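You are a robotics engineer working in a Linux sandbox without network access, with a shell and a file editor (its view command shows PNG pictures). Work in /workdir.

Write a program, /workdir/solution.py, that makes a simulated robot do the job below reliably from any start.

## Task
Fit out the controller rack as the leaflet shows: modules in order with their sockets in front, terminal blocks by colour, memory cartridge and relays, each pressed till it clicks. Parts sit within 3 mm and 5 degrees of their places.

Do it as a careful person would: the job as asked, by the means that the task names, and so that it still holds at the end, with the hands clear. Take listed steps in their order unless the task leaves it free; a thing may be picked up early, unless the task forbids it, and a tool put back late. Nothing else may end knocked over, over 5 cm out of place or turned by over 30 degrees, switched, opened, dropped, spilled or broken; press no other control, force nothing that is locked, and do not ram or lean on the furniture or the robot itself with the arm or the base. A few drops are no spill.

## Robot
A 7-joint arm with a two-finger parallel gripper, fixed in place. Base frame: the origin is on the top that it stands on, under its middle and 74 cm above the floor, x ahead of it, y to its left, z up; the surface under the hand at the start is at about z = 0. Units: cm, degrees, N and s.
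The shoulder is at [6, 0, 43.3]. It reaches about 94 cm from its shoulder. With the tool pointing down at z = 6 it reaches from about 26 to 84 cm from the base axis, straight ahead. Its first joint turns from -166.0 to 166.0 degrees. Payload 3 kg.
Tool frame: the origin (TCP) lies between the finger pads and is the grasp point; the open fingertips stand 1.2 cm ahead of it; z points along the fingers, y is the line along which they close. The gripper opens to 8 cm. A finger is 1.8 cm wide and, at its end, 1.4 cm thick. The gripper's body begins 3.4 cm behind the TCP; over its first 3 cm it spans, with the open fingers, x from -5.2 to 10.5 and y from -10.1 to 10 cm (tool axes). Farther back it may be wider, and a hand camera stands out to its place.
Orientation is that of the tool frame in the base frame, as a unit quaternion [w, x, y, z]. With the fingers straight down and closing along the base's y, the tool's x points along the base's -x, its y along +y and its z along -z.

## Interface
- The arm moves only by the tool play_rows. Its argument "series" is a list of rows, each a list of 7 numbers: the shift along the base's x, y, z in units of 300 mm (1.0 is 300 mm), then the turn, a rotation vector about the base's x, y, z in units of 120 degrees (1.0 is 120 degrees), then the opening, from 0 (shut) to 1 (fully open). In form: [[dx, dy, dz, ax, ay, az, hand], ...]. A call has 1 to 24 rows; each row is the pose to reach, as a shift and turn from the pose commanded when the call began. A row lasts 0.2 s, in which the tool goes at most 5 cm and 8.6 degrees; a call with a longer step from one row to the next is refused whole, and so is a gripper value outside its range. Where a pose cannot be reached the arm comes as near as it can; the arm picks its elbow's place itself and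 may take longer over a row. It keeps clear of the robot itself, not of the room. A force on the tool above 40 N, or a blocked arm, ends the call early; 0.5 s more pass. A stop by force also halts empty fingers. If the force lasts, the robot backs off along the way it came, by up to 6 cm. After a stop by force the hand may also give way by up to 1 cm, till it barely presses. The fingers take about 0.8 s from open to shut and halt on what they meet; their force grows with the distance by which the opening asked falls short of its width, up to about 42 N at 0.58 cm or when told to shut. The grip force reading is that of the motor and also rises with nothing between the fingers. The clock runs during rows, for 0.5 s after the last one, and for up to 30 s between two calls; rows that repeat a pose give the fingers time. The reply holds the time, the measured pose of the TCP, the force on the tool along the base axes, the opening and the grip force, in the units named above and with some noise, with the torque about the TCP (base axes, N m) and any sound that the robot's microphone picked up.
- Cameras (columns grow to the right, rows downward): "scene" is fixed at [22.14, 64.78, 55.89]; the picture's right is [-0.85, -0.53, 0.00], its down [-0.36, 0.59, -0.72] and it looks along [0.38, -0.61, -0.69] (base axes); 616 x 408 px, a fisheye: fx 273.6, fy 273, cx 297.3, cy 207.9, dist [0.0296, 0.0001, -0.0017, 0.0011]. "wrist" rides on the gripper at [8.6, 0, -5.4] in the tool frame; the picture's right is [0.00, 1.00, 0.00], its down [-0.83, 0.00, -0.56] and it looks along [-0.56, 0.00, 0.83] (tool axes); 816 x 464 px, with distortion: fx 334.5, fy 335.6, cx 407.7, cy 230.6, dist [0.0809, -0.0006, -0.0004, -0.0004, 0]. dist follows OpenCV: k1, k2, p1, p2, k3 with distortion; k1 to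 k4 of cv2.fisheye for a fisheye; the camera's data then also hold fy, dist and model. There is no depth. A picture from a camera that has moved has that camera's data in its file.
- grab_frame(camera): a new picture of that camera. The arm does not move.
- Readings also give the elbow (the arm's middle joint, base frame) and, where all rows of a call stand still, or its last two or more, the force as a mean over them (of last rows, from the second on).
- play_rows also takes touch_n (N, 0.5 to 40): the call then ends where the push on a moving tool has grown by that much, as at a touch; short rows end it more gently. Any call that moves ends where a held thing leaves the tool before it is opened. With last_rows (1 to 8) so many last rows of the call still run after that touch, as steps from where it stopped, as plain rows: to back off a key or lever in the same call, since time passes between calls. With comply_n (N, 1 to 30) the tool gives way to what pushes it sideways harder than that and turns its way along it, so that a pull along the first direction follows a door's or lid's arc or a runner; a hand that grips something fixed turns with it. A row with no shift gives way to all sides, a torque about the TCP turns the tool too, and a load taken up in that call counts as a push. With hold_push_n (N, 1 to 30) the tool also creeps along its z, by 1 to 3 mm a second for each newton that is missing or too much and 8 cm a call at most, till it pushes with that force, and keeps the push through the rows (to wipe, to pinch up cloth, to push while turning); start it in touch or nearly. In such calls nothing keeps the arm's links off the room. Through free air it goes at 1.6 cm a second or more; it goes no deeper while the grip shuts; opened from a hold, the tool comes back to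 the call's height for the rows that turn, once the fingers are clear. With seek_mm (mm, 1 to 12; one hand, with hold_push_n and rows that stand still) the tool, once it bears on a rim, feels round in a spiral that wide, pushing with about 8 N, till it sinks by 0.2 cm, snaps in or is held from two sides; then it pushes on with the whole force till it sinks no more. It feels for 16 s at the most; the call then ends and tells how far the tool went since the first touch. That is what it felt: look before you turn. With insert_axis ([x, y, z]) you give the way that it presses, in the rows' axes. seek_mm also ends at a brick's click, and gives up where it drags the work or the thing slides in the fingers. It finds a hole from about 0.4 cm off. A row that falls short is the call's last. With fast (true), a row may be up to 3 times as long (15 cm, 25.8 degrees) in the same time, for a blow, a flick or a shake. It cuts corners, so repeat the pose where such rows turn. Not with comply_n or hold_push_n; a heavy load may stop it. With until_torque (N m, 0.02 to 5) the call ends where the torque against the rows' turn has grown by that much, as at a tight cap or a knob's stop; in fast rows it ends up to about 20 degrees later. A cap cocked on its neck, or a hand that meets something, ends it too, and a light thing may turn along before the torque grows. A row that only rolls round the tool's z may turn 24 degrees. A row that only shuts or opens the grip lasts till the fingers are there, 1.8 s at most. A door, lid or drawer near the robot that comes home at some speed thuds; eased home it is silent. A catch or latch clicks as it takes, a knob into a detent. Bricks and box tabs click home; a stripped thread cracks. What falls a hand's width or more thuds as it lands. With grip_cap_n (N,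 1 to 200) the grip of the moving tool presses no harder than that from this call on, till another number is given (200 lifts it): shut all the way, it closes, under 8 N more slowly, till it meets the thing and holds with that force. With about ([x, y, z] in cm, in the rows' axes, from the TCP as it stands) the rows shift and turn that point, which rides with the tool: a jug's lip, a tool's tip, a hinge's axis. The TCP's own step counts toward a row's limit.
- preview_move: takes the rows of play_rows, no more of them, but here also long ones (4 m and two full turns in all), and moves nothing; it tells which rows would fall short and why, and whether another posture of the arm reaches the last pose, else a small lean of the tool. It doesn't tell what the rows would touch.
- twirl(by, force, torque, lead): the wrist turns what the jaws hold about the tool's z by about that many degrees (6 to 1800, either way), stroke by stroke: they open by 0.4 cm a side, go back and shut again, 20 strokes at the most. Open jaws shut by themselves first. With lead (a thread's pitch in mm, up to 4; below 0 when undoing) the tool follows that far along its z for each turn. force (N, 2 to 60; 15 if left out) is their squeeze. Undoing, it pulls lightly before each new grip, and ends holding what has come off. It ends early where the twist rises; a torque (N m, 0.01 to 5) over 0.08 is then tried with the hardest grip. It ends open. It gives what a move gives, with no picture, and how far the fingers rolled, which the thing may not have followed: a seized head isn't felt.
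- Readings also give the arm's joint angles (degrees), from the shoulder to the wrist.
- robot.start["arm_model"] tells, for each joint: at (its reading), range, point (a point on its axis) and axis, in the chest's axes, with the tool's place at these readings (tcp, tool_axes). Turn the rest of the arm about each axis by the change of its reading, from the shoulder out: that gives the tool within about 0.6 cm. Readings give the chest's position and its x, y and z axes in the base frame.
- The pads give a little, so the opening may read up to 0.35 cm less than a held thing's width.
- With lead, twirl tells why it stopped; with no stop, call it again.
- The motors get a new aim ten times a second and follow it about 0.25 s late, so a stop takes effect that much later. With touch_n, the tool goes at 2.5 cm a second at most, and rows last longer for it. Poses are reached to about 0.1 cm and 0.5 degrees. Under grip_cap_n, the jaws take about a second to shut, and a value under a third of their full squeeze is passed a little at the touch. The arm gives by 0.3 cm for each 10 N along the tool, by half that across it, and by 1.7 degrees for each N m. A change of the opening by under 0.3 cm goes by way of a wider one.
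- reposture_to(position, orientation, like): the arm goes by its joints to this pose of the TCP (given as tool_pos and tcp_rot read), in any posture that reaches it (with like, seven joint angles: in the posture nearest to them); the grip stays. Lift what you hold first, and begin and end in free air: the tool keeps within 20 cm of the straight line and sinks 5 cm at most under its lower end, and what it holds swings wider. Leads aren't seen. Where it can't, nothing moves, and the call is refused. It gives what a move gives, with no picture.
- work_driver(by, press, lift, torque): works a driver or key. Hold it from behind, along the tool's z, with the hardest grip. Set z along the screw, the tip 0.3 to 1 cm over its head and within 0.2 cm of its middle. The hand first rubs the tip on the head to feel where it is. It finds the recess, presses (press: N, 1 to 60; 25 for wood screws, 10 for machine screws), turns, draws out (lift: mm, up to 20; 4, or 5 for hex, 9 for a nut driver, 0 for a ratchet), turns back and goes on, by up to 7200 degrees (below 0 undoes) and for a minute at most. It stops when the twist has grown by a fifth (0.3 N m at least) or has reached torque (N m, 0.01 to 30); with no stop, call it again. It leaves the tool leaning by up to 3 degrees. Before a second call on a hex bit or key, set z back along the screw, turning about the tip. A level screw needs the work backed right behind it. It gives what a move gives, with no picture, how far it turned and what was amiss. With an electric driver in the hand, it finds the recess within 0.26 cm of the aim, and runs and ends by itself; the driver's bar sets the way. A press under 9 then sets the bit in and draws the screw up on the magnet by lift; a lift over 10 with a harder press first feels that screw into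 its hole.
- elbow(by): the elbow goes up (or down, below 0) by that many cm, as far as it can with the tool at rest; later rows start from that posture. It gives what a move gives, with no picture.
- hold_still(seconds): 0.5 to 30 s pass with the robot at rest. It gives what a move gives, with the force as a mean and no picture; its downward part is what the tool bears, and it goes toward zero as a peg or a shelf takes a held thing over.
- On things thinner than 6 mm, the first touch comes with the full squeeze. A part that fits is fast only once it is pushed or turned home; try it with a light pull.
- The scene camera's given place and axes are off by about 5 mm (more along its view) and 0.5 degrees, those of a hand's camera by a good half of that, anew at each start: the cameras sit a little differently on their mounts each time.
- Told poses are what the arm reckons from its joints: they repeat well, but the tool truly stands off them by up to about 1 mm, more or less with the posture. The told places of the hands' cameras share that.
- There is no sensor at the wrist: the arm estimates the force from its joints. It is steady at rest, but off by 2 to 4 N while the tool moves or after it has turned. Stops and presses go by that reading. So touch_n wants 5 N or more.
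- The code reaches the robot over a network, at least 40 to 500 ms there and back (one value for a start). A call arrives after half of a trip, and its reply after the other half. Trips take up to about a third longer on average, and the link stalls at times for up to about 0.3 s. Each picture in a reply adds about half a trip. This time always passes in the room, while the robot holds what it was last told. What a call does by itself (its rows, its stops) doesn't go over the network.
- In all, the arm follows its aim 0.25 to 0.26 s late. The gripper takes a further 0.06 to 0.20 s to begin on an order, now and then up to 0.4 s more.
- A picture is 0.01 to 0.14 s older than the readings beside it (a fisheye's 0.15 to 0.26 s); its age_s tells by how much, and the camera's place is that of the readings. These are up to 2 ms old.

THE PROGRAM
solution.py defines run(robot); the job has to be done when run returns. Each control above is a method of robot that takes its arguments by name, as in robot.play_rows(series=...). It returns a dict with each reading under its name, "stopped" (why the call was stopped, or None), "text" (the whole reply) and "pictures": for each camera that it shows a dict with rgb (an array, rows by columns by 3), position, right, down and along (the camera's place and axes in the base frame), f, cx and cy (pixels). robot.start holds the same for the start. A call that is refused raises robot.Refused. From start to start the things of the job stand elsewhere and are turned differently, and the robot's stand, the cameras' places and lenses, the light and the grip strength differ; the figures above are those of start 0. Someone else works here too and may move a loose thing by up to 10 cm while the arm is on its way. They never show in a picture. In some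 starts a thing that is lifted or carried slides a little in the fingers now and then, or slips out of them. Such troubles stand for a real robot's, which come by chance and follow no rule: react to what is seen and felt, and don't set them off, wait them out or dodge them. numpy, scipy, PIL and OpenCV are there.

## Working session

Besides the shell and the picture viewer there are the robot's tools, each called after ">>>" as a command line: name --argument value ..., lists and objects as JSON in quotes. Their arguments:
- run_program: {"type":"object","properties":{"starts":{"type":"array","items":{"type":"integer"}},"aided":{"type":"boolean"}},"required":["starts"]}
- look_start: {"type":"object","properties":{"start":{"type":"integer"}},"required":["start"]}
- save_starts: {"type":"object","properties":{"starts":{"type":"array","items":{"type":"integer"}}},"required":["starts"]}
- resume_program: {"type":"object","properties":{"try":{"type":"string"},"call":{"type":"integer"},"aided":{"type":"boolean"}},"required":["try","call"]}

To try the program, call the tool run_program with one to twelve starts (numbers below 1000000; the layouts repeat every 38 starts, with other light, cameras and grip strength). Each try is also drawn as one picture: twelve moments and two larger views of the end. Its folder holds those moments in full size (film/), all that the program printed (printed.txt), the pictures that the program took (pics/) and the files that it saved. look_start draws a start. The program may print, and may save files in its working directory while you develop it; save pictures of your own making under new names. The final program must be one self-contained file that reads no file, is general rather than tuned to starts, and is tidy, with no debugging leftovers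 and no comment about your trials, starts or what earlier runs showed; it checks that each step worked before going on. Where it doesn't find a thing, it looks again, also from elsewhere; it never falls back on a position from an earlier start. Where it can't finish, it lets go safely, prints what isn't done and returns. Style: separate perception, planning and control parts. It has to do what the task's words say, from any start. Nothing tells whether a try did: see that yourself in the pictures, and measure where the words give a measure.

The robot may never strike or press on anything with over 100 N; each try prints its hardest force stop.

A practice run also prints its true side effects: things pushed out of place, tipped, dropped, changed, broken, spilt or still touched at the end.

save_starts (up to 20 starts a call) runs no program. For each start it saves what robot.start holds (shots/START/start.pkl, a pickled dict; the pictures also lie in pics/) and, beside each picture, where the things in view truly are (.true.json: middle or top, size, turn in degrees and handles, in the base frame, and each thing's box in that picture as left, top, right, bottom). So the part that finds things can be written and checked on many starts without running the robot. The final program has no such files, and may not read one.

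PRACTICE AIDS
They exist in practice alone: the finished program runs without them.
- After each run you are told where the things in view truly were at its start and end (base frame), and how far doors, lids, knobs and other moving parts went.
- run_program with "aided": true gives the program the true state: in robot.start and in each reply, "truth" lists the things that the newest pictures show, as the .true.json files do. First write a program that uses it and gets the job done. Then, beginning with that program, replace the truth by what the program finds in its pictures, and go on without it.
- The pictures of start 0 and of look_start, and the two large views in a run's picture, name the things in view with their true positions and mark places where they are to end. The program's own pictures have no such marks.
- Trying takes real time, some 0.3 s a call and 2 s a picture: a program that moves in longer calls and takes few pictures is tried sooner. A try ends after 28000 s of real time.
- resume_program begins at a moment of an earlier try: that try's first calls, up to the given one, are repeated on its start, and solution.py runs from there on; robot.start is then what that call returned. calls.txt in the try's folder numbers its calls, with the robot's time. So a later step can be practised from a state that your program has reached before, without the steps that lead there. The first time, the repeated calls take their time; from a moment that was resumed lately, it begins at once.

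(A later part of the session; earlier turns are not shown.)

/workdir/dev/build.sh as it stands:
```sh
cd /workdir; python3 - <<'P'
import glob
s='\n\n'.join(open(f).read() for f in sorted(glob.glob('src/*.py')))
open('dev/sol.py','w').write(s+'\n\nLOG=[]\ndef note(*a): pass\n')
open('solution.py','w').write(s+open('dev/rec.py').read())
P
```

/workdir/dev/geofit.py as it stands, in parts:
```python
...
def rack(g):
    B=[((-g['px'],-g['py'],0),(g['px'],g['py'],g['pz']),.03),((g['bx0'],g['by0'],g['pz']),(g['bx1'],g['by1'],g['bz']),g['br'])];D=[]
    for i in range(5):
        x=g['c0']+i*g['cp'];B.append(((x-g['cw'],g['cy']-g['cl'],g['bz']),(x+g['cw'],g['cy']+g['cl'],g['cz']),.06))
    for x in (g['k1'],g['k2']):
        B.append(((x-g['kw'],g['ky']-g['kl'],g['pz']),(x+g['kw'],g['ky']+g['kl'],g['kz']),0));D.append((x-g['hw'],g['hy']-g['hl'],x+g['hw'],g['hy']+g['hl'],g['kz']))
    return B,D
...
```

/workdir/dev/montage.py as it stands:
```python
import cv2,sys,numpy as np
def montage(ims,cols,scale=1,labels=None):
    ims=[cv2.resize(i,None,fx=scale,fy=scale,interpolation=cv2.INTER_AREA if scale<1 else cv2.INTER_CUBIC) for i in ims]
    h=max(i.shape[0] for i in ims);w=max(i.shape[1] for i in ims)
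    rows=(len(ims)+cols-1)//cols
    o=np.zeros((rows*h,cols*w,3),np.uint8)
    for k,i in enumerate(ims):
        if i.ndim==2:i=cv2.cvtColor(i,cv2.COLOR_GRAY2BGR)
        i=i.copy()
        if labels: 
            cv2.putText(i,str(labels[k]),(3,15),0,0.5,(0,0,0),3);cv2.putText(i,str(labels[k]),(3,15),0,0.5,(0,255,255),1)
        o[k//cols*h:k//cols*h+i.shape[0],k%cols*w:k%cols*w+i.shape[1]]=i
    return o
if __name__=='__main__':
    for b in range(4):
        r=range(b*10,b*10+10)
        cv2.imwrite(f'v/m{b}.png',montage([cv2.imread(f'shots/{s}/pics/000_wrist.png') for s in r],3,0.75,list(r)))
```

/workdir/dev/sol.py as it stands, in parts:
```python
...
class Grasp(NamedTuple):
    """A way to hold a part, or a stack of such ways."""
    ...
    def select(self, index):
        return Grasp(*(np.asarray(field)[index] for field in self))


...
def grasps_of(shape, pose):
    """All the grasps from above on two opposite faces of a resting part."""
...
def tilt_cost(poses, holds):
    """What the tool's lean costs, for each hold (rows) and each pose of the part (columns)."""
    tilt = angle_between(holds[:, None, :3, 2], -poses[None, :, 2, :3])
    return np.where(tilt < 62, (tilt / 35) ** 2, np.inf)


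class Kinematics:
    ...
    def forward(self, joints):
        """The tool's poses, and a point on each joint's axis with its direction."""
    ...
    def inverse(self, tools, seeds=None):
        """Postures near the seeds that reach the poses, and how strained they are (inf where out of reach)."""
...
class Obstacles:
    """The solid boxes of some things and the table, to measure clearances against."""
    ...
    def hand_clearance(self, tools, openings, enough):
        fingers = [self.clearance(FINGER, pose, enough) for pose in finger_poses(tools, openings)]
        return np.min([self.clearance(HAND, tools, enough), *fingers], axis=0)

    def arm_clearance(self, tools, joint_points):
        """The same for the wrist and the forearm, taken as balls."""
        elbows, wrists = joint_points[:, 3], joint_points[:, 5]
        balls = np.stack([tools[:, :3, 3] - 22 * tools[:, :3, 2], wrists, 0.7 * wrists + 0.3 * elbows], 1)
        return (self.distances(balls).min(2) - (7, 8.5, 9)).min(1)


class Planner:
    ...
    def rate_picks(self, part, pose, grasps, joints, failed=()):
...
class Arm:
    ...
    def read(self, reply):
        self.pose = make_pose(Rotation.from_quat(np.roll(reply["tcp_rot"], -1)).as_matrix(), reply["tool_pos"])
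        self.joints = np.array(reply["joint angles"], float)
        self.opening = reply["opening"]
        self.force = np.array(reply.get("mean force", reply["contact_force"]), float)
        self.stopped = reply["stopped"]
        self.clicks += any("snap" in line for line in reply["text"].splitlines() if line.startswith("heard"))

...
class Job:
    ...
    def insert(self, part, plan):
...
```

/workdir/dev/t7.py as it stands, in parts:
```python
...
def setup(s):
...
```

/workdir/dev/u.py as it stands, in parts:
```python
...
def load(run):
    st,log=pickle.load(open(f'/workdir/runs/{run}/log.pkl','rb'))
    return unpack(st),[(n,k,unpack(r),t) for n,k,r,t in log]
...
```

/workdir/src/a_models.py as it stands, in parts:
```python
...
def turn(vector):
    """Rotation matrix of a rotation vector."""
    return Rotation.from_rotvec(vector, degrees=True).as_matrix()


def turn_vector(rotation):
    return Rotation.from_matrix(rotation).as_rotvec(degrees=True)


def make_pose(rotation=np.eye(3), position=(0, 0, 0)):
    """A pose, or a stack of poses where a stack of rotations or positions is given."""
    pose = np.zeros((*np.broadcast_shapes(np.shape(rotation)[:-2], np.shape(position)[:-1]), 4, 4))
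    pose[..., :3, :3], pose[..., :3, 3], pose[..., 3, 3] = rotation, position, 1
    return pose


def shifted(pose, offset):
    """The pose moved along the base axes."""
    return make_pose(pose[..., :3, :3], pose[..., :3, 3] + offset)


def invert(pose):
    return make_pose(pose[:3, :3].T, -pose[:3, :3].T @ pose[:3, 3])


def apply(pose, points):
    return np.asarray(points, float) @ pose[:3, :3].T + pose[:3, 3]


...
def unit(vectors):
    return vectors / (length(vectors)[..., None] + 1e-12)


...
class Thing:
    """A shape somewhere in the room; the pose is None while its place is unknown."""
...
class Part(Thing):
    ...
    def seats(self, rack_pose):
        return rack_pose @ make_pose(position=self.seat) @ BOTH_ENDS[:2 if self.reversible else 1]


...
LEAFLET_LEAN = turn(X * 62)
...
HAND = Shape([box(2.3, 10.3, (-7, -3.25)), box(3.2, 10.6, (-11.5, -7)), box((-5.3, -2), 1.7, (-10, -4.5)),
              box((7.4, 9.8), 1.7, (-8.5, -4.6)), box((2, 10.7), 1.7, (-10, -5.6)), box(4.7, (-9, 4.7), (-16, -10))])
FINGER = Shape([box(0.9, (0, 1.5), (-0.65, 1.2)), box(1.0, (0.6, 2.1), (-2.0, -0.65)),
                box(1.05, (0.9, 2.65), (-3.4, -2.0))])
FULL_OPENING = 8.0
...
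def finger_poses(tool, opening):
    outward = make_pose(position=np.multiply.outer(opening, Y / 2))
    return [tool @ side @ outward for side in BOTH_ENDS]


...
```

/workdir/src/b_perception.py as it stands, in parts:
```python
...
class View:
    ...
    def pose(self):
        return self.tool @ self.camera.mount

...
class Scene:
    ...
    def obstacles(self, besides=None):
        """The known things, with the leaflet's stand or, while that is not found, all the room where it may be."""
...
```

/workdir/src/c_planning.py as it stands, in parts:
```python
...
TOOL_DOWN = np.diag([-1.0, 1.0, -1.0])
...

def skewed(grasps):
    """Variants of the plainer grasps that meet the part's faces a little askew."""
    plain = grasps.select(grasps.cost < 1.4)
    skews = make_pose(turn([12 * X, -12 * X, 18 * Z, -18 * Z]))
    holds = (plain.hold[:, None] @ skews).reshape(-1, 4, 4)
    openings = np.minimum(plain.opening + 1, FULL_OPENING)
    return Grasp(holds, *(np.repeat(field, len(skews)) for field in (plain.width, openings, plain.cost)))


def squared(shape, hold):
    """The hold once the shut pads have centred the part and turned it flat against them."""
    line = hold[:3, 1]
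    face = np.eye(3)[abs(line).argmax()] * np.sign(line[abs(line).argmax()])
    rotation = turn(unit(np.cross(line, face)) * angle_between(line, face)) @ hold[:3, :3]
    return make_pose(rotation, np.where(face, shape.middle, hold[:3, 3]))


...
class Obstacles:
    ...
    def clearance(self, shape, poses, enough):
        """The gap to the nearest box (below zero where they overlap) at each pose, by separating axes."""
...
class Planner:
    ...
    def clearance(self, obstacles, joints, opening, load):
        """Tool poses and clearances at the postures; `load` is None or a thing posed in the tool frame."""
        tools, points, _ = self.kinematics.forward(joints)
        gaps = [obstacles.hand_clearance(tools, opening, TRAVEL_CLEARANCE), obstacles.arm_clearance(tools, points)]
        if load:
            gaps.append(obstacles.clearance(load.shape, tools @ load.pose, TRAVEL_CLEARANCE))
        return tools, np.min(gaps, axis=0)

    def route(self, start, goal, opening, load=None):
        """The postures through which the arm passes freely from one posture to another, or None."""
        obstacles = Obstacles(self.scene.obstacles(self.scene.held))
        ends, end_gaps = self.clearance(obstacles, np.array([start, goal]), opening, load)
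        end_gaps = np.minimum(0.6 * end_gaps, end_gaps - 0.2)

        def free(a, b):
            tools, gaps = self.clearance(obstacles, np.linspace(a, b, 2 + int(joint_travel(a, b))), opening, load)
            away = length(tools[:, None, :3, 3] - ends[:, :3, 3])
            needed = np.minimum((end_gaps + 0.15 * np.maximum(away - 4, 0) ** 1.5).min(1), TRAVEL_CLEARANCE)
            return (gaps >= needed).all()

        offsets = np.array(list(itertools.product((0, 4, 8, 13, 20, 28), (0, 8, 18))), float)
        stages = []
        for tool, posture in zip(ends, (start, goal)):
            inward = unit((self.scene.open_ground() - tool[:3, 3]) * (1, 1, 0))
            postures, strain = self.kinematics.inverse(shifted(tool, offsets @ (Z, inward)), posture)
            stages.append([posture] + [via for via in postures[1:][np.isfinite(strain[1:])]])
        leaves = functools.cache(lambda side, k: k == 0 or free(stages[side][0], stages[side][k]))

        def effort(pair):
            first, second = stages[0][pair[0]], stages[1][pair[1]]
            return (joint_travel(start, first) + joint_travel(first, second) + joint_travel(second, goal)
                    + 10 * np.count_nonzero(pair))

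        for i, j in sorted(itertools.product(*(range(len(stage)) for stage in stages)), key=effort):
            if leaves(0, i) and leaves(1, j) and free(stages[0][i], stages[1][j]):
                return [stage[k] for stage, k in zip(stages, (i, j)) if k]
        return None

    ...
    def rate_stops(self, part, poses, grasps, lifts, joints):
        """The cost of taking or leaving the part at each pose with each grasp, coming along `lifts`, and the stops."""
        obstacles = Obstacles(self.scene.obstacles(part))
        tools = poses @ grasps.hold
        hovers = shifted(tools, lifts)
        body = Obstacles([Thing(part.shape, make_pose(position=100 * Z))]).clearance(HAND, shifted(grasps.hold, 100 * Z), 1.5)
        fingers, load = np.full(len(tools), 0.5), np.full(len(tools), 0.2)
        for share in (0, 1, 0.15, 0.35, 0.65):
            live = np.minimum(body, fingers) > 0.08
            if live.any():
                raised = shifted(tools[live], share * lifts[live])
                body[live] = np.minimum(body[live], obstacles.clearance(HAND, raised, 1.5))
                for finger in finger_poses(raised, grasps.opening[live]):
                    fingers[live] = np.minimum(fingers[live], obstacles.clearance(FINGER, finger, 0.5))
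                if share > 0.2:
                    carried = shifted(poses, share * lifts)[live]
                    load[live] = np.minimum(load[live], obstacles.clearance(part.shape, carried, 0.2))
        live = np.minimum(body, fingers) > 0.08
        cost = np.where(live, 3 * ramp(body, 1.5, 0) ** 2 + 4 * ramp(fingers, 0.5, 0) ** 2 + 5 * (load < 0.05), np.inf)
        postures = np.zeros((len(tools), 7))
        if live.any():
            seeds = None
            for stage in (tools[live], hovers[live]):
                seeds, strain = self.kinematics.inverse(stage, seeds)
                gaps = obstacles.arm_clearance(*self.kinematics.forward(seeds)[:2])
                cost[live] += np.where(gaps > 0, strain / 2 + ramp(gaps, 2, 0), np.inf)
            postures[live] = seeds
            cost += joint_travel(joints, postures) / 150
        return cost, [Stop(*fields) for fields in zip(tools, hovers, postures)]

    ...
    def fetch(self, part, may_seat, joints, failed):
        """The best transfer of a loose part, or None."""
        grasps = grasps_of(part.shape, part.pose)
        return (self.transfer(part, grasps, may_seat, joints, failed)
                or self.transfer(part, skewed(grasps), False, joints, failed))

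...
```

```bash
cd /workdir && python3 - <<'P'
import sys; sys.path.insert(0,'dev')
from u import *
st,log=load('009_start7')
cmd=None
E={}
for i,(n,k,r,t) in enumerate(log[:1200]):
    if isinstance(r,str) or 'tool_pos' not in r: continue
    if n=='reposture_to': cmd=np.array(k['position'])
    elif n=='play_rows' and cmd is not None:
        cmd=cmd+np.array(k['series'][-1][:3])*30
        if r['stopped']: cmd=None
    if cmd is None: continue
    e=np.array(r['tool_pos'])-cmd
    if i<110: print(i+1,n,len(k.get('series',[])),(np.array(k['series'][-1][:3])*30).round(2) if 'series' in k else '',e.round(2),r['contact_force'])
    E.setdefault((n,min(len(k.get('series',[])),2)),[]).append(e)
for k,v in E.items(): print(k,len(v),np.mean(v,0),np.std(v,0))
print(log[27][2]['text']); print(log[37][2]['text'])
P
```

```text
1 reposture_to 0  [-0.01 -0.04 -0.06] [-2.3, -1.7, 1.1]
2 hold_still 0  [-0.   -0.01 -0.03] [-2.8, -1.9, 1.2]
4 reposture_to 0  [-0.01  0.01 -0.09] [-2.2, -2.2, 1.8]
5 hold_still 0  [ 0.01  0.   -0.06] [-2.7, -2.7, 1.6]
7 reposture_to 0  [0.03 0.02 0.03] [-3.1, -0.8, 1.6]
8 hold_still 0  [0.01 0.02 0.06] [-2.6, 0.2, 1.6]
10 reposture_to 0  [-0.03 -0.04 -0.01] [2.5, 1.7, 1.1]
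11 hold_still 0  [-0.03 -0.05 -0.01] [2.5, 1.5, 1.2]
13 reposture_to 0  [-0.06 -0.02 -0.03] [2.5, 3.1, 2.5]
14 hold_still 0  [-0.04 -0.02 -0.01] [2.4, 3.3, 2.2]
16 play_rows 1 [0. 0. 0.] [-0.04 -0.02 -0.01] [2.7, 3.4, 1.7]
17 reposture_to 0  [-0.04 -0.01  0.04] [0.6, 1.2, 1.9]
18 hold_still 0  [-0.04 -0.01  0.03] [0.5, 1.5, 1.9]
20 play_rows 1 [-0.01 -0.05 -0.03] [-0.01  0.02 -0.06] [-0.2, 0.6, 0.6]
21 play_rows 1 [-0.03 -0.03  0.08] [0.01 0.02 0.01] [0.1, -0.5, 0.2]
22 play_rows 1 [-0.02 -0.   -0.07] [ 0.03 -0.   -0.03] [0.1, -0.4, -0.3]
23 play_rows 13 [-0.71 -0.33 -5.5 ] [ 0.    0.01 -0.05] [-2.0, 1.3, 2.9]
24 play_rows 1 [0. 0. 0.] [ 0.01  0.   -0.04] [-1.9, 0.8, 2.9]
25 play_rows 5 [0.71 0.35 5.55] [-0.05  0.04  0.02] [-0.3, 1.2, 0.4]
26 reposture_to 0  [-0.05 -0.02  0.02] [-2.1, 1.1, 0.7]
27 reposture_to 0  [ 0.04  0.03 -0.06] [-2.1, -0.7, 0.3]
28 hold_still 0  [-0.04  0.   -0.01] [-1.9, -0.6, 0.9]
30 play_rows 1 [ 0.04 -0.04  0.03] [ 0.01  0.01 -0.01] [-1.6, -0.2, 0.8]
31 play_rows 1 [-0.05 -0.01  0.  ] [0.03 0.03 0.04] [-2.3, -0.5, -0.2]
32 play_rows 1 [-0.02 -0.02 -0.06] [-0.01 -0.02  0.01] [-2.5, -0.3, 1.1]
33 play_rows 2 [ 0.05  0.04 -0.57] [0.01 0.03 0.  ] [-0.8, 0.3, -0.9]
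34 play_rows 1 [-0.02 -0.05 -0.5 ] [-0.01 -0.01 -0.06] [0.5, 0.4, -0.3]
35 play_rows 1 [0.03 0.04 0.06] [ 0.04  0.02 -0.04] [-0.1, -1.0, -0.7]
36 play_rows 1 [-0.05 -0.04 -0.02] [ 0.08  0.05 -0.04] [-0.2, -1.1, -1.0]
37 play_rows 6 [-0.04 -0.03 -1.11] [0.06 0.05 0.4 ] [-0.1, 0.4, 7.8]
38 play_rows 3 [ 0.    0.   -0.34] [0.08 0.05 0.56] [-1.7, -0.4, 13.0]
39 play_rows 3 [ 0.    0.   -0.33] [0.08 0.06 0.6 ] [-2.3, 0.7, 11.4]
40 play_rows 1 [0.   0.   0.43] [0.07 0.06 0.17] [1.1, 2.8, 2.8]
41 play_rows 1 [0. 0. 0.] [0.06 0.06 0.16] [0.7, 2.6, -1.5]
42 play_rows 3 [0.   0.   3.22] [-0.02 -0.01 -0.03] [0.1, 1.1, -2.2]
43 reposture_to 0  [0.   0.02 0.03] [-0.1, 1.7, -0.3]
44 hold_still 0  [ 0.    0.03 -0.02] [0.3, 1.4, -0.5]
46 play_rows 1 [ 0.02 -0.07  0.02] [ 0.01 -0.01 -0.04] [-0.2, 1.3, -0.3]
47 play_rows 1 [-0.01  0.04  0.01] [-0.08  0.03 -0.04] [-0.8, 1.2, -0.2]
48 play_rows 1 [ 0.08 -0.04  0.  ] [-0.    0.02 -0.02] [-1.4, 2.0, -0.7]
49 play_rows 13 [ 0.32  0.68 -5.56] [ 0.04 -0.    0.  ] [1.2, -0.6, -0.1]
50 play_rows 1 [0. 0. 0.] [0.04 0.01 0.  ] [1.3, -0.5, 0.3]
51 play_rows 5 [-0.44 -0.66  5.52] [ 0.01 -0.05 -0.05] [2.0, 0.6, -1.8]
52 reposture_to 0  [-0.04 -0.   -0.03] [3.0, -0.6, -1.8]
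53 reposture_to 0  [-0.04  0.02 -0.01] [3.3, 0.2, -1.3]
54 hold_still 0  [-0.03  0.   -0.04] [3.0, 0.4, -2.0]
56 play_rows 1 [ 0.03 -0.02  0.06] [-0.06  0.03 -0.01] [3.1, 0.3, -1.9]
57 play_rows 1 [ 0.03 -0.03 -0.02] [-0.02 -0.03 -0.02] [1.8, 0.2, -1.9]
58 play_rows 1 [-0.04  0.06  0.01] [-0.08  0.02  0.05] [2.4, 0.0, -2.3]
59 play_rows 12 [ 0.06 -0.05 -5.87] [-0.    0.01 -0.01] [0.9, -1.7, 1.0]
60 hold_still 0  [-0.01  0.01 -0.  ] [0.6, -1.4, 1.0]
62 play_rows 1 [-0.07 -0.    0.06] [ 0.05 -0.01 -0.01] [0.3, -1.2, 0.7]
63 play_rows 1 [-0.07  0.02  0.  ] [-0.04  0.02 -0.04] [-0.4, -1.5, 0.4]
64 play_rows 1 [ 0.09 -0.02  0.03] [0.04 0.   0.04] [0.1, -0.8, 0.0]
65 play_rows 1 [-0.08  0.02 -0.08] [-0.01  0.02  0.01] [1.4, 0.7, -1.6]
66 play_rows 1 [ 0.05 -0.01 -0.48] [-0.03  0.04 -0.02] [0.6, 1.8, -1.0]
67 play_rows 1 [ 0.02 -0.02  0.03] [-0.05  0.01 -0.05] [1.1, 1.2, -0.8]
68 play_rows 1 [0.02 0.04 0.02] [0.   0.07 0.  ] [1.0, 2.2, -0.6]
69 play_rows 6 [-0.06 -0.06 -1.15] [0.   0.09 0.44] [-1.6, -2.9, 8.1]
70 play_rows 3 [ 0.    0.   -0.35] [0.   0.09 0.6 ] [-3.4, -2.9, 13.1]
71 play_rows 3 [ 0.    0.   -0.35] [0.03 0.09 0.66] [-2.4, -2.7, 14.6]
72 play_rows 1 [0.   0.   0.55] [0.02 0.08 0.11] [2.7, -1.1, 2.9]
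73 play_rows 1 [0. 0. 0.] [0.02 0.09 0.11] [0.0, -1.8, 0.9]
74 play_rows 6 [0.   0.   8.41] [-0.07 -0.   -0.06] [-0.5, 0.2, -0.5]
75 reposture_to 0  [-0.02 -0.01  0.01] [-0.1, -0.5, -0.8]
76 hold_still 0  [-0.    0.01  0.01] [-0.2, -1.4, -0.9]
78 play_rows 1 [ 0.    0.01 -0.01] [-0.01  0.01  0.01] [-0.7, -1.2, -0.4]
79 play_rows 13 [ 0.    0.01 -5.6 ] [ 0.03  0.01 -0.01] [-1.6, -0.2, 0.5]
80 play_rows 1 [0. 0. 0.] [ 0.03  0.01 -0.01] [-1.3, -0.4, 0.7]
81 play_rows 5 [-0.04 -0.    5.62] [-0.01  0.04  0.  ] [-0.8, -3.1, -1.4]
82 reposture_to 0  [-0.    0.    0.02] [0.5, -0.1, -0.4]
83 hold_still 0  [ 0.01 -0.01 -0.01] [-0.1, 0.7, -0.2]
85 play_rows 1 [-0.07 -0.03  0.02] [ 0.01  0.01 -0.01] [-0.5, 0.5, -1.0]
86 play_rows 1 [ 0.   -0.01  0.  ] [ 0.04  0.03 -0.02] [-0.9, -0.7, -1.7]
87 play_rows 1 [-0.03 -0.02  0.01] [-0.05  0.01  0.04] [-0.8, -0.1, -0.7]
88 play_rows 12 [ 0.09  0.03 -5.86] [0.06 0.05 0.  ] [0.1, 0.5, 1.8]
89 hold_still 0  [0.05 0.05 0.02] [0.0, 0.4, 1.4]
91 play_rows 1 [-0.06 -0.05  0.03] [-0.03  0.03 -0.02] [0.0, 0.2, 0.2]
92 play_rows 1 [0.07 0.02 0.04] [-0.    0.07  0.07] [-0.5, 0.2, -0.8]
93 play_rows 1 [-0.03 -0.04 -0.08] [-0.03 -0.04 -0.01] [0.1, 0.6, -0.3]
94 play_rows 1 [0.02 0.11 0.08] [0.01 0.01 0.03] [0.0, -1.4, -1.5]
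95 play_rows 1 [-0.04 -0.05 -0.54] [-0.03  0.03  0.01] [-0.6, -0.4, -0.2]
96 play_rows 1 [ 0.04 -0.02  0.02] [-0.09  0.04 -0.01] [-1.4, -1.0, -0.3]
97 play_rows 1 [ 0.05 -0.01  0.03] [-0.02 -0.02  0.01] [-2.0, -1.0, -0.9]
98 play_rows 6 [-0.07  0.06 -1.12] [-0.01  0.    0.39] [-1.2, -1.1, 9.2]
99 play_rows 3 [ 0.    0.   -0.29] [0.01 0.   0.58] [-2.7, -1.9, 13.6]
100 play_rows 3 [ 0.    0.   -0.31] [0.03 0.   0.56] [-3.4, -2.4, 14.5]
101 play_rows 1 [0.   0.   0.56] [ 0.02 -0.01  0.  ] [0.9, -0.3, 1.5]
102 play_rows 1 [0. 0. 0.] [ 0.01 -0.01 -0.01] [1.6, -0.1, 0.3]
103 play_rows 6 [0.   0.   8.44] [-0.03 -0.02 -0.03] [3.8, -0.2, -0.2]
104 reposture_to 0  [-0.03 -0.04 -0.01] [2.3, -0.5, 1.2]
105 hold_still 0  [-0.04 -0.03  0.01] [2.5, -0.7, 0.7]
107 play_rows 1 [-0.02  0.   -0.01] [-0.02 -0.03  0.03] [1.8, -0.4, 0.8]
108 play_rows 1 [-0.03 -0.01 -0.02] [ 0.   -0.08  0.  ] [0.6, -0.3, 1.2]
109 play_rows 1 [-0.02  0.05  0.03] [ 0.01 -0.06 -0.02] [0.6, -0.2, 0.8]
110 play_rows 13 [-0.01 -0.02 -5.58] [-0.03  0.03 -0.02] [2.7, 0.9, -2.0]
('reposture_to', 0) 132 [-0.    -0.003 -0.007] [0.033 0.039 0.033]
('hold_still', 0) 118 [-0.004  0.001 -0.005] [0.03  0.031 0.026]
('play_rows', 1) 504 [ 0.002 -0.    -0.007] [0.035 0.038 0.04 ]
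('play_rows', 2) 151 [-0.003 -0.001  0.05 ] [0.038 0.037 0.164]
time_s: 50.9
tool_pos: [59.64, 25.79, 8.79]
tcp_rot: [-0.064, -0.383, 0.921, -0.028]
contact_force: [-1.9, -0.6, 0.9]
mean force: [-2.13, -0.7, 0.95]
wrist_torque: [0.05, -0.16, -0.07]
opening: 5.79
grasp_force: 31.2
joint angles: [25.0, 44.1, 1.1, 107.3, -5.9, 36.3, -14.3]
elbow: [31.2, 11.88, 60.31]
chest position: [0.02, 0.01, 43.3]
chest axes: [[1.0, 0.0, 0.0], [0.0, 1.0, 0.0], [0.0, 0.0, 1.0]]
time_s: 60.6
tool_pos: [59.67, 25.75, 6.88]
tcp_rot: [-0.063, -0.38, 0.922, -0.027]
contact_force: [-1.7, -0.4, 13.0]
wrist_torque: [0.01, 0.3, -0.08]
opening: 5.79
grasp_force: 31.0
joint angles: [25.0, 46.7, 0.9, 106.1, -6.0, 34.8, -13.9]
elbow: [31.89, 12.3, 59.0]
joints allow a turn about the tool's z of: [170.0, -220.0]
chest position: [0.01, 0.01, 43.3]
chest axes: [[1.0, 0.0, 0.0003], [0.0, 1.0, 0.0001], [-0.0003, -0.0001, 1.0]]
```

```bash
cd /workdir && grep -h "^   \[" runs/009_start7/debug.txt runs/009_start0/debug.txt runs/008*/debug.txt | sed 's/^   \[[0-9]* //; s/[0-9.-]\+/N/g' | sort | uniq -c | sort -rn | cut -c1-300; grep -h -i "short\|commanded" runs/00[4-7]*/printed.txt | cut -c1-400 | sort | uniq | head -8; grep -n "relay K1" runs/009_start7/debug.txt | head -3; sed -n 196,232p runs/009_start7/debug.txt | cut -c1-200
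```

```text
    106 play_rows: stopped in row N: the force on the tool changed by as much as was asked; the commanded pose now lies on the row's line, as far along as the tool got]
     11 play_rows: heard: snap]
      1 refused reposture_to: it found no way there; nothing moved]
-0.6 [-0.6  -0.1   0.69] _force: [-2.0, -1.5, -0.6] | wrist_torque: [0.08, -0.11, 0.16] | opening: 2.7 | grasp_force: 42.2 | : [63.2, 35.1, 0.8, 143.2, -5.3, 0.8, -20.9] | heard: snap | stops so far: 1, the hardest at 40 N | stopped in row 1: the force on the tool passed its limit at 40 N (the readings are from after the stop); the commanded pose is now the measured one
STOP [20.  0. 22.] time_s: 82.4 | tool_pos: [34.19, -0.04, 21.95] | tcp_rot: [0.004, -0.003, 1.0, -0.003] | contact_force: [-0.4, 1.4, -1.0] | wrist_torque: [-0.27, 0.04, -0.02] | opening: 7.96 | grasp_force: 0.0 | joint angles: [-135.7, 26.4, 118.9, 173.8, -52.7, 29.6, 34.3] | out of reach, approached as far as the arm can: row 1 (row 1: the arm would meet the robot's body; short by 0.7 cm and 0.
STOP [24.16 38.81  4.4 ] time_s: 132.4 | tool_pos: [24.06, 39.41, 5.69] | tcp_rot: [-0.006, 0.708, -0.706, -0.006] | contact_force: [-2.0, -1.5, -0.6] | wrist_torque: [0.08, -0.11, 0.16] | opening: 2.7 | grasp_force: 42.2 | joint angles: [63.2, 35.1, 0.8, 143.2, -5.3, 0.8, -20.9] | heard: snap | stops so far: 1, the hardest at 40 N | stopped in row 1: the force on the tool passed its limit at 40 N
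STOP [24.16 38.81  5.  ] time_s: 138.1 | tool_pos: [24.03, 39.34, 5.66] | tcp_rot: [-0.011, 0.709, -0.705, -0.01] | contact_force: [-2.2, -1.5, 0.8] | wrist_torque: [-0.22, 0.12, 0.23] | opening: 2.7 | grasp_force: 42.1 | joint angles: [62.8, 35.2, 1.1, 143.7, -5.6, -0.5, -21.0] | stops so far: 2, the hardest at 46 N | stopped in row 2: the force on the tool passed its limit at 46 N (the readings 
STOP [30.  0. 22.] time_s: 83.6 | tool_pos: [34.23, -0.04, 21.98] | tcp_rot: [0.003, -0.003, 1.0, -0.003] | contact_force: [0.1, 1.7, -1.1] | wrist_torque: [-0.37, -0.01, 0.0] | opening: 7.96 | grasp_force: 0.1 | joint angles: [-135.5, 26.4, 118.8, 173.7, -52.4, 29.7, 34.0] | out of reach, approached as far as the arm can: row 1 (row 1: the arm would meet the robot's body; short by 4.2 cm and 1.0 
STOP [30.37826909 46.0068876   9.45894589] time_s: 23.7 | tool_pos: [31.19, 48.94, 9.09] | tcp_rot: [0.244, -0.016, 0.97, 0.004] | contact_force: [-1.5, 2.4, -0.3] | wrist_torque: [-0.49, 0.03, -0.14] | opening: 7.99 | grasp_force: 0.0 | joint angles: [-6.6, 98.7, 74.9, 124.8, -130.6, 96.4, 118.6] | out of reach, approached as far as the arm can: row 3 (row 3: joint 2, 7 at its end (1 is at the sh
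stopped in row 4: the force on the tool passed its limit at 40 N (the readings are from after the stop); the commanded pose is now the measured one
time_s: 82.4 | tool_pos: [34.19, -0.04, 21.95] | tcp_rot: [0.004, -0.003, 1.0, -0.003] | contact_force: [-0.4, 1.4, -1.0] | wrist_torque: [-0.27, 0.04, -0.02] | opening: 7.96 | grasp_force: 0.0 | joint angles: [-135.7, 26.4, 118.9, 173.8, -52.7, 29.6, 34.3] | out of reach, approached as far as the arm can: row 1 (row 1: the arm would meet the robot's body; short by 0.7 cm and 0.0 degrees)
16:record relay K1 1.48 61 [51.09  8.01  2.06] [-0. -0. 41.]
208:plan relay K1 4.0 True [-0.08  0.    3.69] [0. 1. 0.] [ 0.28  0.   -0.96] 3.8 [ -7.  34.   4. 147. -37. -15.  -8.]
210:plan relay K1 3.6 True [-0.08  0.    3.99] [0. 1. 0.] [ 0.28  0.   -0.96] 3.2399999999999998 [ -8.  33.   5. 147. -39. -14.  -7.]
  in hand 1.60 [-0.05 -0.   -0.01] [ 0.02 -0.58 -0.01]
  rack 0.92 [-0.07  0.02 -0.07]
   [355 play_rows: stopped in row 6: the force on the tool changed by as much as was asked; the commanded pose now lies on the row's line, as far along as the tool got]
   down [0.04 0.05 0.6 ] [-2.2  0.4  1.6] 0
deliver memory cartridge 0.5 True [56.1  24.46 12.99] [ 26.  33.  -0. 123.  -0.  25. -19.]
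look 359 [56.05 24.49 13.03]
  in hand 1.56 [ 0.  0. -0.] [ 0.   -0.04 -0.01]
  rack 0.94 [-0.06 -0.01 -0.05]
   down [-0.   -0.01  0.29] [-0.5  1.2  5.5] 0
   [367 play_rows: heard: snap]
   push [0.03 0.01 0.11] [-0.1  1.6  5.1] 1
   ease [-0.   -0.02  0.11] [1.4 2.4 1.9]
plan relay K1 4.0 True [-0.08  0.    3.69] [0. 1. 0.] [ 0.28  0.   -0.96] 3.8 [ -7.  34.   4. 147. -37. -15.  -8.]
look 375 [49.81  6.98  9.08]
plan relay K1 3.6 True [-0.08  0.    3.99] [0. 1. 0.] [ 0.28  0.   -0.96] 3.2399999999999998 [ -8.  33.   5. 147. -39. -14.  -7.]
   at [ 0.01 -0.06  0.08]
   grip 2.73 2.8 [-0.01 -0.05  0.06] [ 0.9  -0.72 -0.86]
deliver relay K1 3.0 True [47.29 13.36 12.86] [ -0.  26.   5. 151. -42. -12.   2.]
look 385 [47.27 13.29 12.82]
  in hand 1.60 [-0.02 -0.01  0.  ] [-0.04  0.7   0.01]
  rack 0.90 [-0.02  0.   -0.01]
look 391 [47.32 13.39  7.02]
  in hand 1.59 [-0.04 -0.01  0.06] [-0.01  0.06 -0.  ]
  rack 0.92 [-0.01  0.02 -0.02]
   [399 play_rows: stopped in row 6: the force on the tool changed by as much as was asked; the commanded pose now lies on the row's line, as far along as the tool got]
   down [-0.02  0.05  0.44] [0.3 1.2 2.2] 0
   push [-0.01  0.06  0.44] [1.7 2.1 4.2] 0
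   push [0.   0.05 0.43] [-0.2  1.7 11.6] 0
   push [0.   0.04 0.31] [-1.   1.3 15.2] 0
deliver relay K1 3.1 True [47.22 13.32 12.91] [  1.  26.   4. 151. -42. -13.   1.]
look 406 [47.24 13.29 12.87]
  in hand 1.69 [-0.03  0.01 -0.  ] [-0.01  0.75  0.02]
  rack 0.89 [-0.04  0.01  0.01]
look 412 [47.29 13.32  7.13]
  in hand 1.61 [ 0.04 -0.   -0.04] [-0.    0.    0.02]
  rack 0.91 [-0.04 -0.   -0.01]
   [420 play_rows: stopped in row 6: the force on the tool changed by as much as was asked; the commanded pose now lies on the row's line, as far along as the tool got]grep: runs/008*/debug.txt: No such file or directory
```

```bash
cd /workdir && sh dev/build.sh && cat > dev/t8.py <<'E'
from t7 import *
s,k=0,1
j=setup(s);sc=j.scene;p=sc.parts[k]
print(p.pose[:3,3],turn_vector(p.pose[:3,:3]), sc.leaflet.pose[:3,3], turn_vector(sc.leaflet.pose[:3,:3]@LEAFLET_LEAN.T))
foot=sc.leaflet.pose@make_pose(LEAFLET_LEAN.T)
l=invert(foot)@p.pose; print('in leaflet frame',l[:3,3],turn_vector(l[:3,:3]), 'shoulder',apply(invert(foot),(6,0,0)))
for o in sc.parts[:k]: o.pose=o.seats(sc.rack.pose)[0];o.seated=True
for o in sc.parts: print(o.name,apply(invert(foot),o.middle))
g0=grasps_of(p.shape,p.pose)
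ob=Obstacles(sc.obstacles(p))
for sk in ([0*X],[12*X,-12*X],[20*X,-20*X],[28*X,-28*X],[18*Z,-18*Z],[30*Z,-30*Z]):
    plain=g0.select(g0.cost<1.4)
    skews=make_pose(turn(sk)); g=Grasp((plain.hold[:,None]@skews).reshape(-1,4,4),*(np.repeat(f,len(skews)) for f in (plain.width,np.minimum(plain.opening+1,8),plain.cost)))
    c,st=j.planner.rate_picks(p,p.pose,g,j.arm.joints);c=c+g.cost+tilt_cost(p.pose[None],g.hold)[:,0]
    print(sk[0],len(c),np.isfinite(c).sum())
    for i in c.argsort()[:2]: print('  ',c[i],g.hold[i][:3,3],g.hold[i][:3,1],g.hold[i][:3,2],st[i].posture.round())
    tools=p.pose@g.hold;cl=ob.hand_clearance(tools,g.opening,2);q,strain=j.kinematics.inverse(tools);ok=np.isfinite(strain)
    ac=ob.arm_clearance(*j.kinematics.forward(q)[:2])
    for i in np.where(ok,-cl,99).argsort()[:2]: print('  cl',cl[i],ac[i],g.hold[i][:3,3],g.hold[i][:3,1],g.hold[i][:3,2],q[i].round())
print(j.kinematics.low,j.kinematics.high)
E
python3 dev/t8.py
```

```text
[41.8 75.9  0. ] [  -0.   -0. -126.] [43.959 44.157  0.15 ] [ -0.    0.  -81.4]
in leaflet frame [-31.709   2.612  -0.15 ] [  0.    0.  -44.6] shoulder [ 37.984 -44.135  -0.15 ]
power supply module [-18.837 -17.557   4.352]
processor module [-31.712   2.609   2.952]
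input module [  9.877 -15.312   2.952]
output module [-28.81  -10.979   2.952]
safety module [-20.871  -7.325   2.952]
red terminal block [-23.57  -25.824   1.115]
blue terminal block [-30.882 -29.371   1.115]
green terminal block [ -1.309 -34.45    1.115]
yellow terminal block [  5.589 -29.627   1.115]
memory cartridge [-12.147  -9.145   1.207]
relay K1 [ -3.571 -11.959   1.91 ]
relay K2 [-0.777 -7.527  1.91 ]
[0. 0. 0.] 180 0
   inf [0.    0.246 5.072] [1. 0. 0.] [ 0.    -0.819 -0.574] [0. 0. 0. 0. 0. 0. 0.]
   inf [0.    0.223 5.101] [1. 0. 0.] [ 0.    -0.743 -0.669] [0. 0. 0. 0. 0. 0. 0.]
  cl -1.2189969467867066 6.915422062848313 [ 0.122 -0.005  6.074] [ 0. -1. -0.] [-0.407  0.    -0.914] [65. 83. -1. 46. -8. 28. 18.]
  cl -1.2189998607082515 6.914032763378181 [ 0.122 -0.005  6.074] [0. 1. 0.] [-0.407  0.    -0.914] [  65.   83.   -1.   46.   -8.   28. -162.]
[12.  0.  0.] 360 0
   inf [0.    0.246 5.072] [ 0.978 -0.17  -0.119] [-0.208 -0.801 -0.561] [0. 0. 0. 0. 0. 0. 0.]
   inf [0.    0.246 5.072] [0.978 0.17  0.119] [ 0.208 -0.801 -0.561] [0. 0. 0. 0. 0. 0. 0.]
  cl -0.08943894368114869 6.652719099078794 [ 0.155 -0.005  6.057] [0.107 0.978 0.178] [-0.504  0.208 -0.838] [  67.   82.   -3.   47.  -36.   28. -135.]
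  cl -0.1241434506232082 6.343014286659173 [ 0.155 -0.005  5.757] [0.107 0.978 0.178] [-0.504  0.208 -0.838] [  67.   83.   -3.   46.  -35.   28. -135.]
[20.  0.  0.] 360 5
   6.143051347103842 [0.    0.083 5.788] [-0.94   0.094  0.329] [-0.342 -0.259 -0.903] [62. 69.  2. 64. 23. 26. 82.]
   6.161133533148498 [0.    0.042 6.097] [-0.94   0.048  0.339] [-0.342 -0.131 -0.931] [64. 68.  1. 64.  8. 27. 95.]
  cl 0.32918268565063435 5.760941508934751 [0.    0.042 6.097] [-0.94   0.048  0.339] [-0.342 -0.131 -0.931] [64. 85.  1. 40.  6. 34. 97.]
  cl 0.2996893585640432 3.380218214692489 [0.    0.083 6.088] [-0.94   0.094  0.329] [-0.342 -0.259 -0.903] [63. 85.  2. 42. 19. 33. 87.]
[28.  0.  0.] 360 2
   7.391578783617273 [ 0.223 -0.005  6.001] [0.349 0.883 0.314] [-0.656  0.469 -0.591] [ 75.  71.  -4.  64. -78.  39. -85.]
   7.607872027540239 [ 0.223 -0.005  5.701] [0.349 0.883 0.314] [-0.656  0.469 -0.591] [ 75.  71.  -4.  64. -78.  39. -84.]
  cl 0.5504142051209935 4.814612528651464 [ 0.223 -0.005  6.001] [0.349 0.883 0.314] [-0.656  0.469 -0.591] [ 71.  85.  -4.  43. -72.  38. -95.]
  cl 0.3274707574777742 4.4887205308850735 [ 0.223 -0.005  5.701] [0.349 0.883 0.314] [-0.656  0.469 -0.591] [ 71.  86.  -4.  42. -72.  39. -95.]
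[ 0.  0. 18.] 360 0
   inf [0.    0.246 5.072] [ 0.951 -0.177  0.253] [ 0.    -0.819 -0.574] [0. 0. 0. 0. 0. 0. 0.]
   inf [0.    0.246 5.072] [ 0.951  0.177 -0.253] [ 0.    -0.819 -0.574] [0. 0. 0. 0. 0. 0. 0.]
  cl -0.34070555791787527 6.914088656916382 [ 0.122 -0.005  6.074] [-0.282  0.951  0.126] [-0.407  0.    -0.914] [  65.   83.   -1.   46.   -8.   28. -180.]
  cl -0.34070555791787527 6.915366237121827 [ 0.122 -0.005  6.074] [ 0.282 -0.951 -0.126] [-0.407  0.    -0.914] [65. 83. -1. 46. -8. 28. -0.]
[ 0.  0. 30.] 360 12
   3.1766045613532334 [ 0.122 -0.005  5.774] [-0.457  0.866  0.203] [-0.407  0.    -0.914] [  66.   67.   -1.   68.  -10.   22. -190.]
   3.492802353610049 [ 0.122 -0.005  5.174] [-0.457  0.866  0.203] [-0.407  0.    -0.914] [  66.   68.   -1.   67.  -10.   22. -190.]
  cl 0.9707619205334375 6.914161253655664 [ 0.122 -0.005  6.074] [-0.457  0.866  0.203] [-0.407  0.    -0.914] [  65.   83.   -1.   46.   -8.   28. -192.]
  cl 0.9707619205334375 6.6139172717512515 [ 0.122 -0.005  5.774] [-0.457  0.866  0.203] [-0.407  0.    -0.914] [  65.   83.   -1.   45.   -8.   28. -192.]
[-164.  -99. -164.    6. -164.  -33. -209.] [164.  99. 164. 174. 164. 179. 119.]
```

View /workdir/start0/pics/000_scene.png

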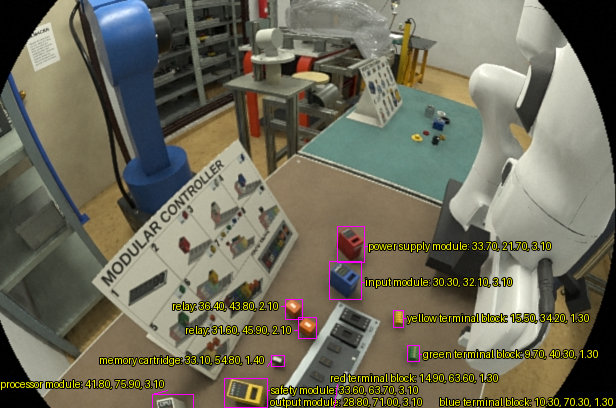

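```bash
cd /workdir && python3 - <<'P'
import re
p='src/c_planning.py'; s=open(p).read()
a=s.index('def skewed'); b=s.index('def squared')
s=s[:a]+'''def skewed(shape, pose, grasps):
    """Variants of the plainer grasps that are turned about the vertical, so that shutting turns the part."""
    plain = grasps.select(grasps.cost < 1.4)
    angles = np.array([-24, -12, 12, 24])
    about = make_pose(position=shape.middle)
    skews = about @ make_pose(turn(angles[:, None] * pose[2, :3])) @ invert(about)
    holds = (skews @ plain.hold[:, None]).reshape(-1, 4, 4)
    openings = np.minimum(plain.opening[:, None] / np.cos(np.radians(angles)) + abs(angles) / 24, FULL_OPENING).ravel()
    grasps = Grasp(holds, np.repeat(plain.width, len(angles)), openings, (plain.cost[:, None] + abs(angles) / 8).ravel())
    return grasps.select(np.min([gap_to_part(shape, FINGER, finger, 0.5)
                                 for finger in finger_poses(holds, openings)], axis=0) > 0.15)


def gap_to_part(shape, limb, poses, enough):
    """The gap between a part and a piece of the hand, for poses of that piece in the part's frame."""
    return Obstacles([Thing(shape, make_pose(position=100 * Z))]).clearance(limb, shifted(poses, 100 * Z), enough)


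'''+s[b:]
s=s.replace("body = Obstacles([Thing(part.shape, make_pose(position=100 * Z))]).clearance(HAND, shifted(grasps.hold, 100 * Z), 1.5)","body = gap_to_part(part.shape, HAND, grasps.hold, 1.5)")
s=s.replace("skewed(grasps), False","skewed(part.shape, part.pose, grasps), False")
open(p,'w').write(s)
P
sh dev/build.sh; python3 dev/t7.py 0 5; cat > dev/t8.py <<'E'
from t7 import *
j=setup(5);sc=j.scene;p=sc.parts[0]
q=j.kinematics.inverse(make_pose(TOOL_DOWN,sc.rack.pose[:3,3]+20*Z)[None])[0][0]
t=j.planner.fetch(p,True,q,[]); print(p.pose[:3,3],sc.rack.pose[:3,3],sc.leaflet.pose[:3,3],t.cost,t.pick.hover,t.pick.posture,t.place.hover,t.place.posture)
p.pose=None;load=Thing(p.shape,invert(t.grasp.hold))
ob=Obstacles(sc.obstacles())
for h in (0,4,8,13,20,28):
    a,sa=j.kinematics.inverse(shifted(t.pick.hover,h*Z)[None],t.pick.posture);b,sb=j.kinematics.inverse(shifted(t.place.hover,h*Z)[None],t.place.posture)
    print(h,sa,sb,a.round(),b.round(),j.planner.clearance(ob,np.linspace(a[0],b[0],12),5.8,load)[1])
E
python3 dev/t8.py
```

```text
0 4s pro:NONE rel:S9x/t8 rel:6y/t0
5 4s pow:5x/t24 NOROUTE01 ? yel:S15x/t40 mem:S10x/t16 rel:S9x/t8
[23.2 15.4  0. ] [19.224 40.103  0.   ] [35.887 28.041  0.15 ] 5.0049182112269 [[-0.907 -0.122 -0.404 25.582]
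 [-0.111  0.993 -0.05  15.692]
 [ 0.407  0.    -0.914 11.49 ]
 [ 0.     0.     0.     1.   ]] [ 33.898  13.83    2.951 164.167  26.335  25.447   3.758] [[-0.914 -0.001 -0.407 19.334]
 [-0.001  1.    -0.    50.504]
 [ 0.407  0.    -0.914  9.974]
 [ 0.     0.     0.     1.   ]] [ 68.816  36.144   2.365 121.323  37.082  36.831  38.032]
0 [0.87] [0.172] [[ 34.  14.   3. 164.  26.  25.   4.]] [[ 69.  36.   2. 121.  37.  37.  38.]] [ 2.    -0.724 -1.577  0.063  0.196  0.054 -0.187 -0.44  -2.423 -0.648  1.56   1.55 ]
4 [1.388] [0.15] [[ 33.   4.   3. 167.  21.  33.   9.]] [[ 69.  30.   2. 124.  35.  40.  41.]] [0.924 2.    2.    2.    2.    2.    2.    2.    1.985 1.839 2.    2.   ]
8 [1.699] [0.131] [[ 31.  -6.   3. 168.  17.  41.  12.]] [[ 68.  25.   2. 125.  32.  43.  44.]] [-0.481  1.211  2.     2.     2.     2.     2.     2.     2.     2.     2.     2.   ]
13 [1.639] [0.11] [[ 30. -18.   3. 168.  14.  53.  15.]] [[ 68.  19.   2. 126.  30.  48.  47.]] [-0.487  0.968  2.     2.     2.     2.     2.     2.     2.     2.     2.     2.   ]
20 [0.871] [0.089] [[ 29. -30.   3. 165.  12.  68.  18.]] [[ 67.  11.   2. 125.  27.  56.  52.]] [2. 2. 2. 2. 2. 2. 2. 2. 2. 2. 2. 2.]
28 [0.041] [0.074] [[ 28. -38.   3. 157.  11.  83.  20.]] [[ 66.   4.   2. 121.  24.  66.  56.]] [2. 2. 2. 2. 2. 2. 2. 2. 2. 2. 2. 2.]
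```

```bash
cd /workdir && python3 - <<'P'
p='src/c_planning.py'; s=open(p).read()
s=s.replace('''        offsets = np.array(list(itertools.product((0, 4, 8, 13, 20, 28), (0, 8, 18))), float)
''','''        offsets = np.array([(up, *aside) for up in (0, 4, 8, 13, 20, 28) for aside in ((0, 0), (8, 0), (18, 0), (0, 5))])
''')
s=s.replace('''            postures, strain = self.kinematics.inverse(shifted(tool, offsets @ (Z, inward)), posture)
''','''            outward = unit((tool[:3, 3] - self.kinematics.points[0]) * (1, 1, 0))
            postures, strain = self.kinematics.inverse(shifted(tool, offsets @ (Z, inward, outward)), posture)
''')
open(p,'w').write(s)
P
sh dev/build.sh; python3 dev/t7.py 5; cat > dev/t8.py <<'E'
from t7 import *
s,k=0,1
j=setup(s);sc=j.scene;p=sc.parts[k]
for o in sc.parts[:k]: o.pose=o.seats(sc.rack.pose)[0];o.seated=True
g0=grasps_of(p.shape,p.pose)
ob=Obstacles(sc.obstacles(p))
plain=g0.select(g0.cost<1.4)
about=make_pose(position=p.shape.middle)
for a in (-12,12,-18,18,-24,24,-30,30):
  for sh in (0,-.5):
    h=about@make_pose(turn(a*Z),(0,sh,0))@invert(about)@plain.hold
    g=Grasp(h,plain.width,np.minimum(plain.opening+2,8),plain.cost)
    own=np.min([gap_to_part(p.shape,FINGER,f,.5) for f in finger_poses(g.hold,g.opening)],0)
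    c,st=j.planner.rate_picks(p,p.pose,g,j.arm.joints);c=c+g.cost+tilt_cost(p.pose[None],g.hold)[:,0]
    tools=p.pose@g.hold;cl=ob.hand_clearance(tools,g.opening,2);q,strain=j.kinematics.inverse(tools);ok=np.isfinite(strain)
    print(a,sh,np.isfinite(c).sum(),c.min())
    for i in np.where(ok,-cl,99).argsort()[:1]: print('  cl',cl[i],own[i],g.hold[i][:3,3],g.hold[i][:3,1],g.hold[i][:3,2],q[i].round())
E
python3 dev/t8.py
```

```text
5 5s pow:5x/t24 NOROUTE01 ? yel:S15x/t40 mem:S10x/t16 rel:S9x/t8
-12 0 0 inf
  cl -0.6565972658539359 0.5 [ 0.119 -0.03   6.074] [0.208 0.978 0.   ] [-0.398  0.085 -0.914] [  66.   84.   -1.   42.  -16.   32. -144.]
-12 -0.5 0 inf
  cl -0.2286798392186462 0.3367487141929777 [ 0.119 -0.53   6.074] [0.208 0.978 0.   ] [-0.398  0.085 -0.914] [  67.   85.   -1.   41.  -16.   33. -144.]
12 0 0 inf
  cl -1.6261930915082488 0.5 [0.119 0.02  6.074] [ 0.208 -0.978 -0.   ] [-0.398 -0.085 -0.914] [65. 82.  0. 47.  1. 27. -2.]
12 -0.5 0 inf
  cl -1.167040926573634 0.33674871419297636 [ 0.119 -0.48   6.074] [ 0.208 -0.978 -0.   ] [-0.398 -0.085 -0.914] [65. 83.  0. 46.  1. 27. -2.]
-18 0 0 inf
  cl -0.6940698484710772 0.5 [ 0.147 -0.053  6.057] [0.309 0.951 0.   ] [-0.49   0.159 -0.857] [  67.   82.   -3.   48.  -30.   26. -125.]
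-18 -0.5 0 inf
  cl -0.2685814405181155 0.2672253710150865 [ 0.147 -0.553  6.057] [0.309 0.951 0.   ] [-0.49   0.159 -0.857] [  67.   83.   -3.   47.  -30.   27. -125.]
18 0 0 inf
  cl -1.1949869784035307 0.5 [0.116 0.033 5.174] [-0.309  0.951  0.   ] [-0.387 -0.126 -0.914] [  64.   85.    1.   44.    6.   28. -192.]
18 -0.5 0 inf
  cl -0.9881853617732652 0.2672253710150878 [ 0.116 -0.467  5.174] [-0.309  0.951  0.   ] [-0.387 -0.126 -0.914] [  65.   85.    1.   43.    5.   28. -192.]
-24 0 0 inf
  cl -0.24338230941837757 0.5 [ 0.224 -0.105  5.972] [0.407 0.914 0.   ] [-0.748  0.333 -0.574] [ 69.  82.  -5.  49. -86.  27. -67.]
-24 -0.5 6 6.046320651019648
  cl 0.21169648344370628 0.2385990878056643 [ 0.141 -0.568  6.057] [0.407 0.914 0.   ] [-0.471  0.209 -0.857] [  68.   84.   -3.   43.  -32.   31. -118.]
24 0 0 inf
  cl -0.20858692448225113 0.5 [0.111 0.045 5.174] [-0.407  0.914  0.   ] [-0.372 -0.165 -0.914] [  62.   85.    5.   43.    4.   29. -200.]
24 -0.5 0 inf
  cl -0.008686235317835411 0.23859908780566474 [ 0.111 -0.455  5.174] [-0.407  0.914  0.   ] [-0.372 -0.165 -0.914] [  63.   86.    4.   42.    5.   29. -200.]
-30 0 5 6.905224982037621
  cl 0.4756923577828447 0.5 [ 0.213 -0.128  5.972] [0.5   0.866 0.   ] [-0.709  0.41  -0.574] [ 70.  83.  -4.  47. -79.  33. -69.]
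-30 -0.5 8 5.384614058475795
  cl 0.7209993240500658 0.25118350011398594 [ 0.193 -0.616  6.001] [0.5   0.866 0.   ] [-0.644  0.372 -0.669] [ 70.  83.  -4.  46. -66.  31. -81.]
30 0 0 inf
  cl 0.7152911277514598 0.5 [0.106 0.056 5.174] [-0.5    0.866  0.   ] [-0.352 -0.203 -0.914] [  56.   87.   17.   41.  -10.   31. -202.]
30 -0.5 0 inf
  cl 0.8833712356765204 0.25118350011398727 [ 0.106 -0.444  5.774] [-0.5    0.866  0.   ] [-0.352 -0.203 -0.914] [  57.   86.   16.   42.   -9.   31. -202.]
```

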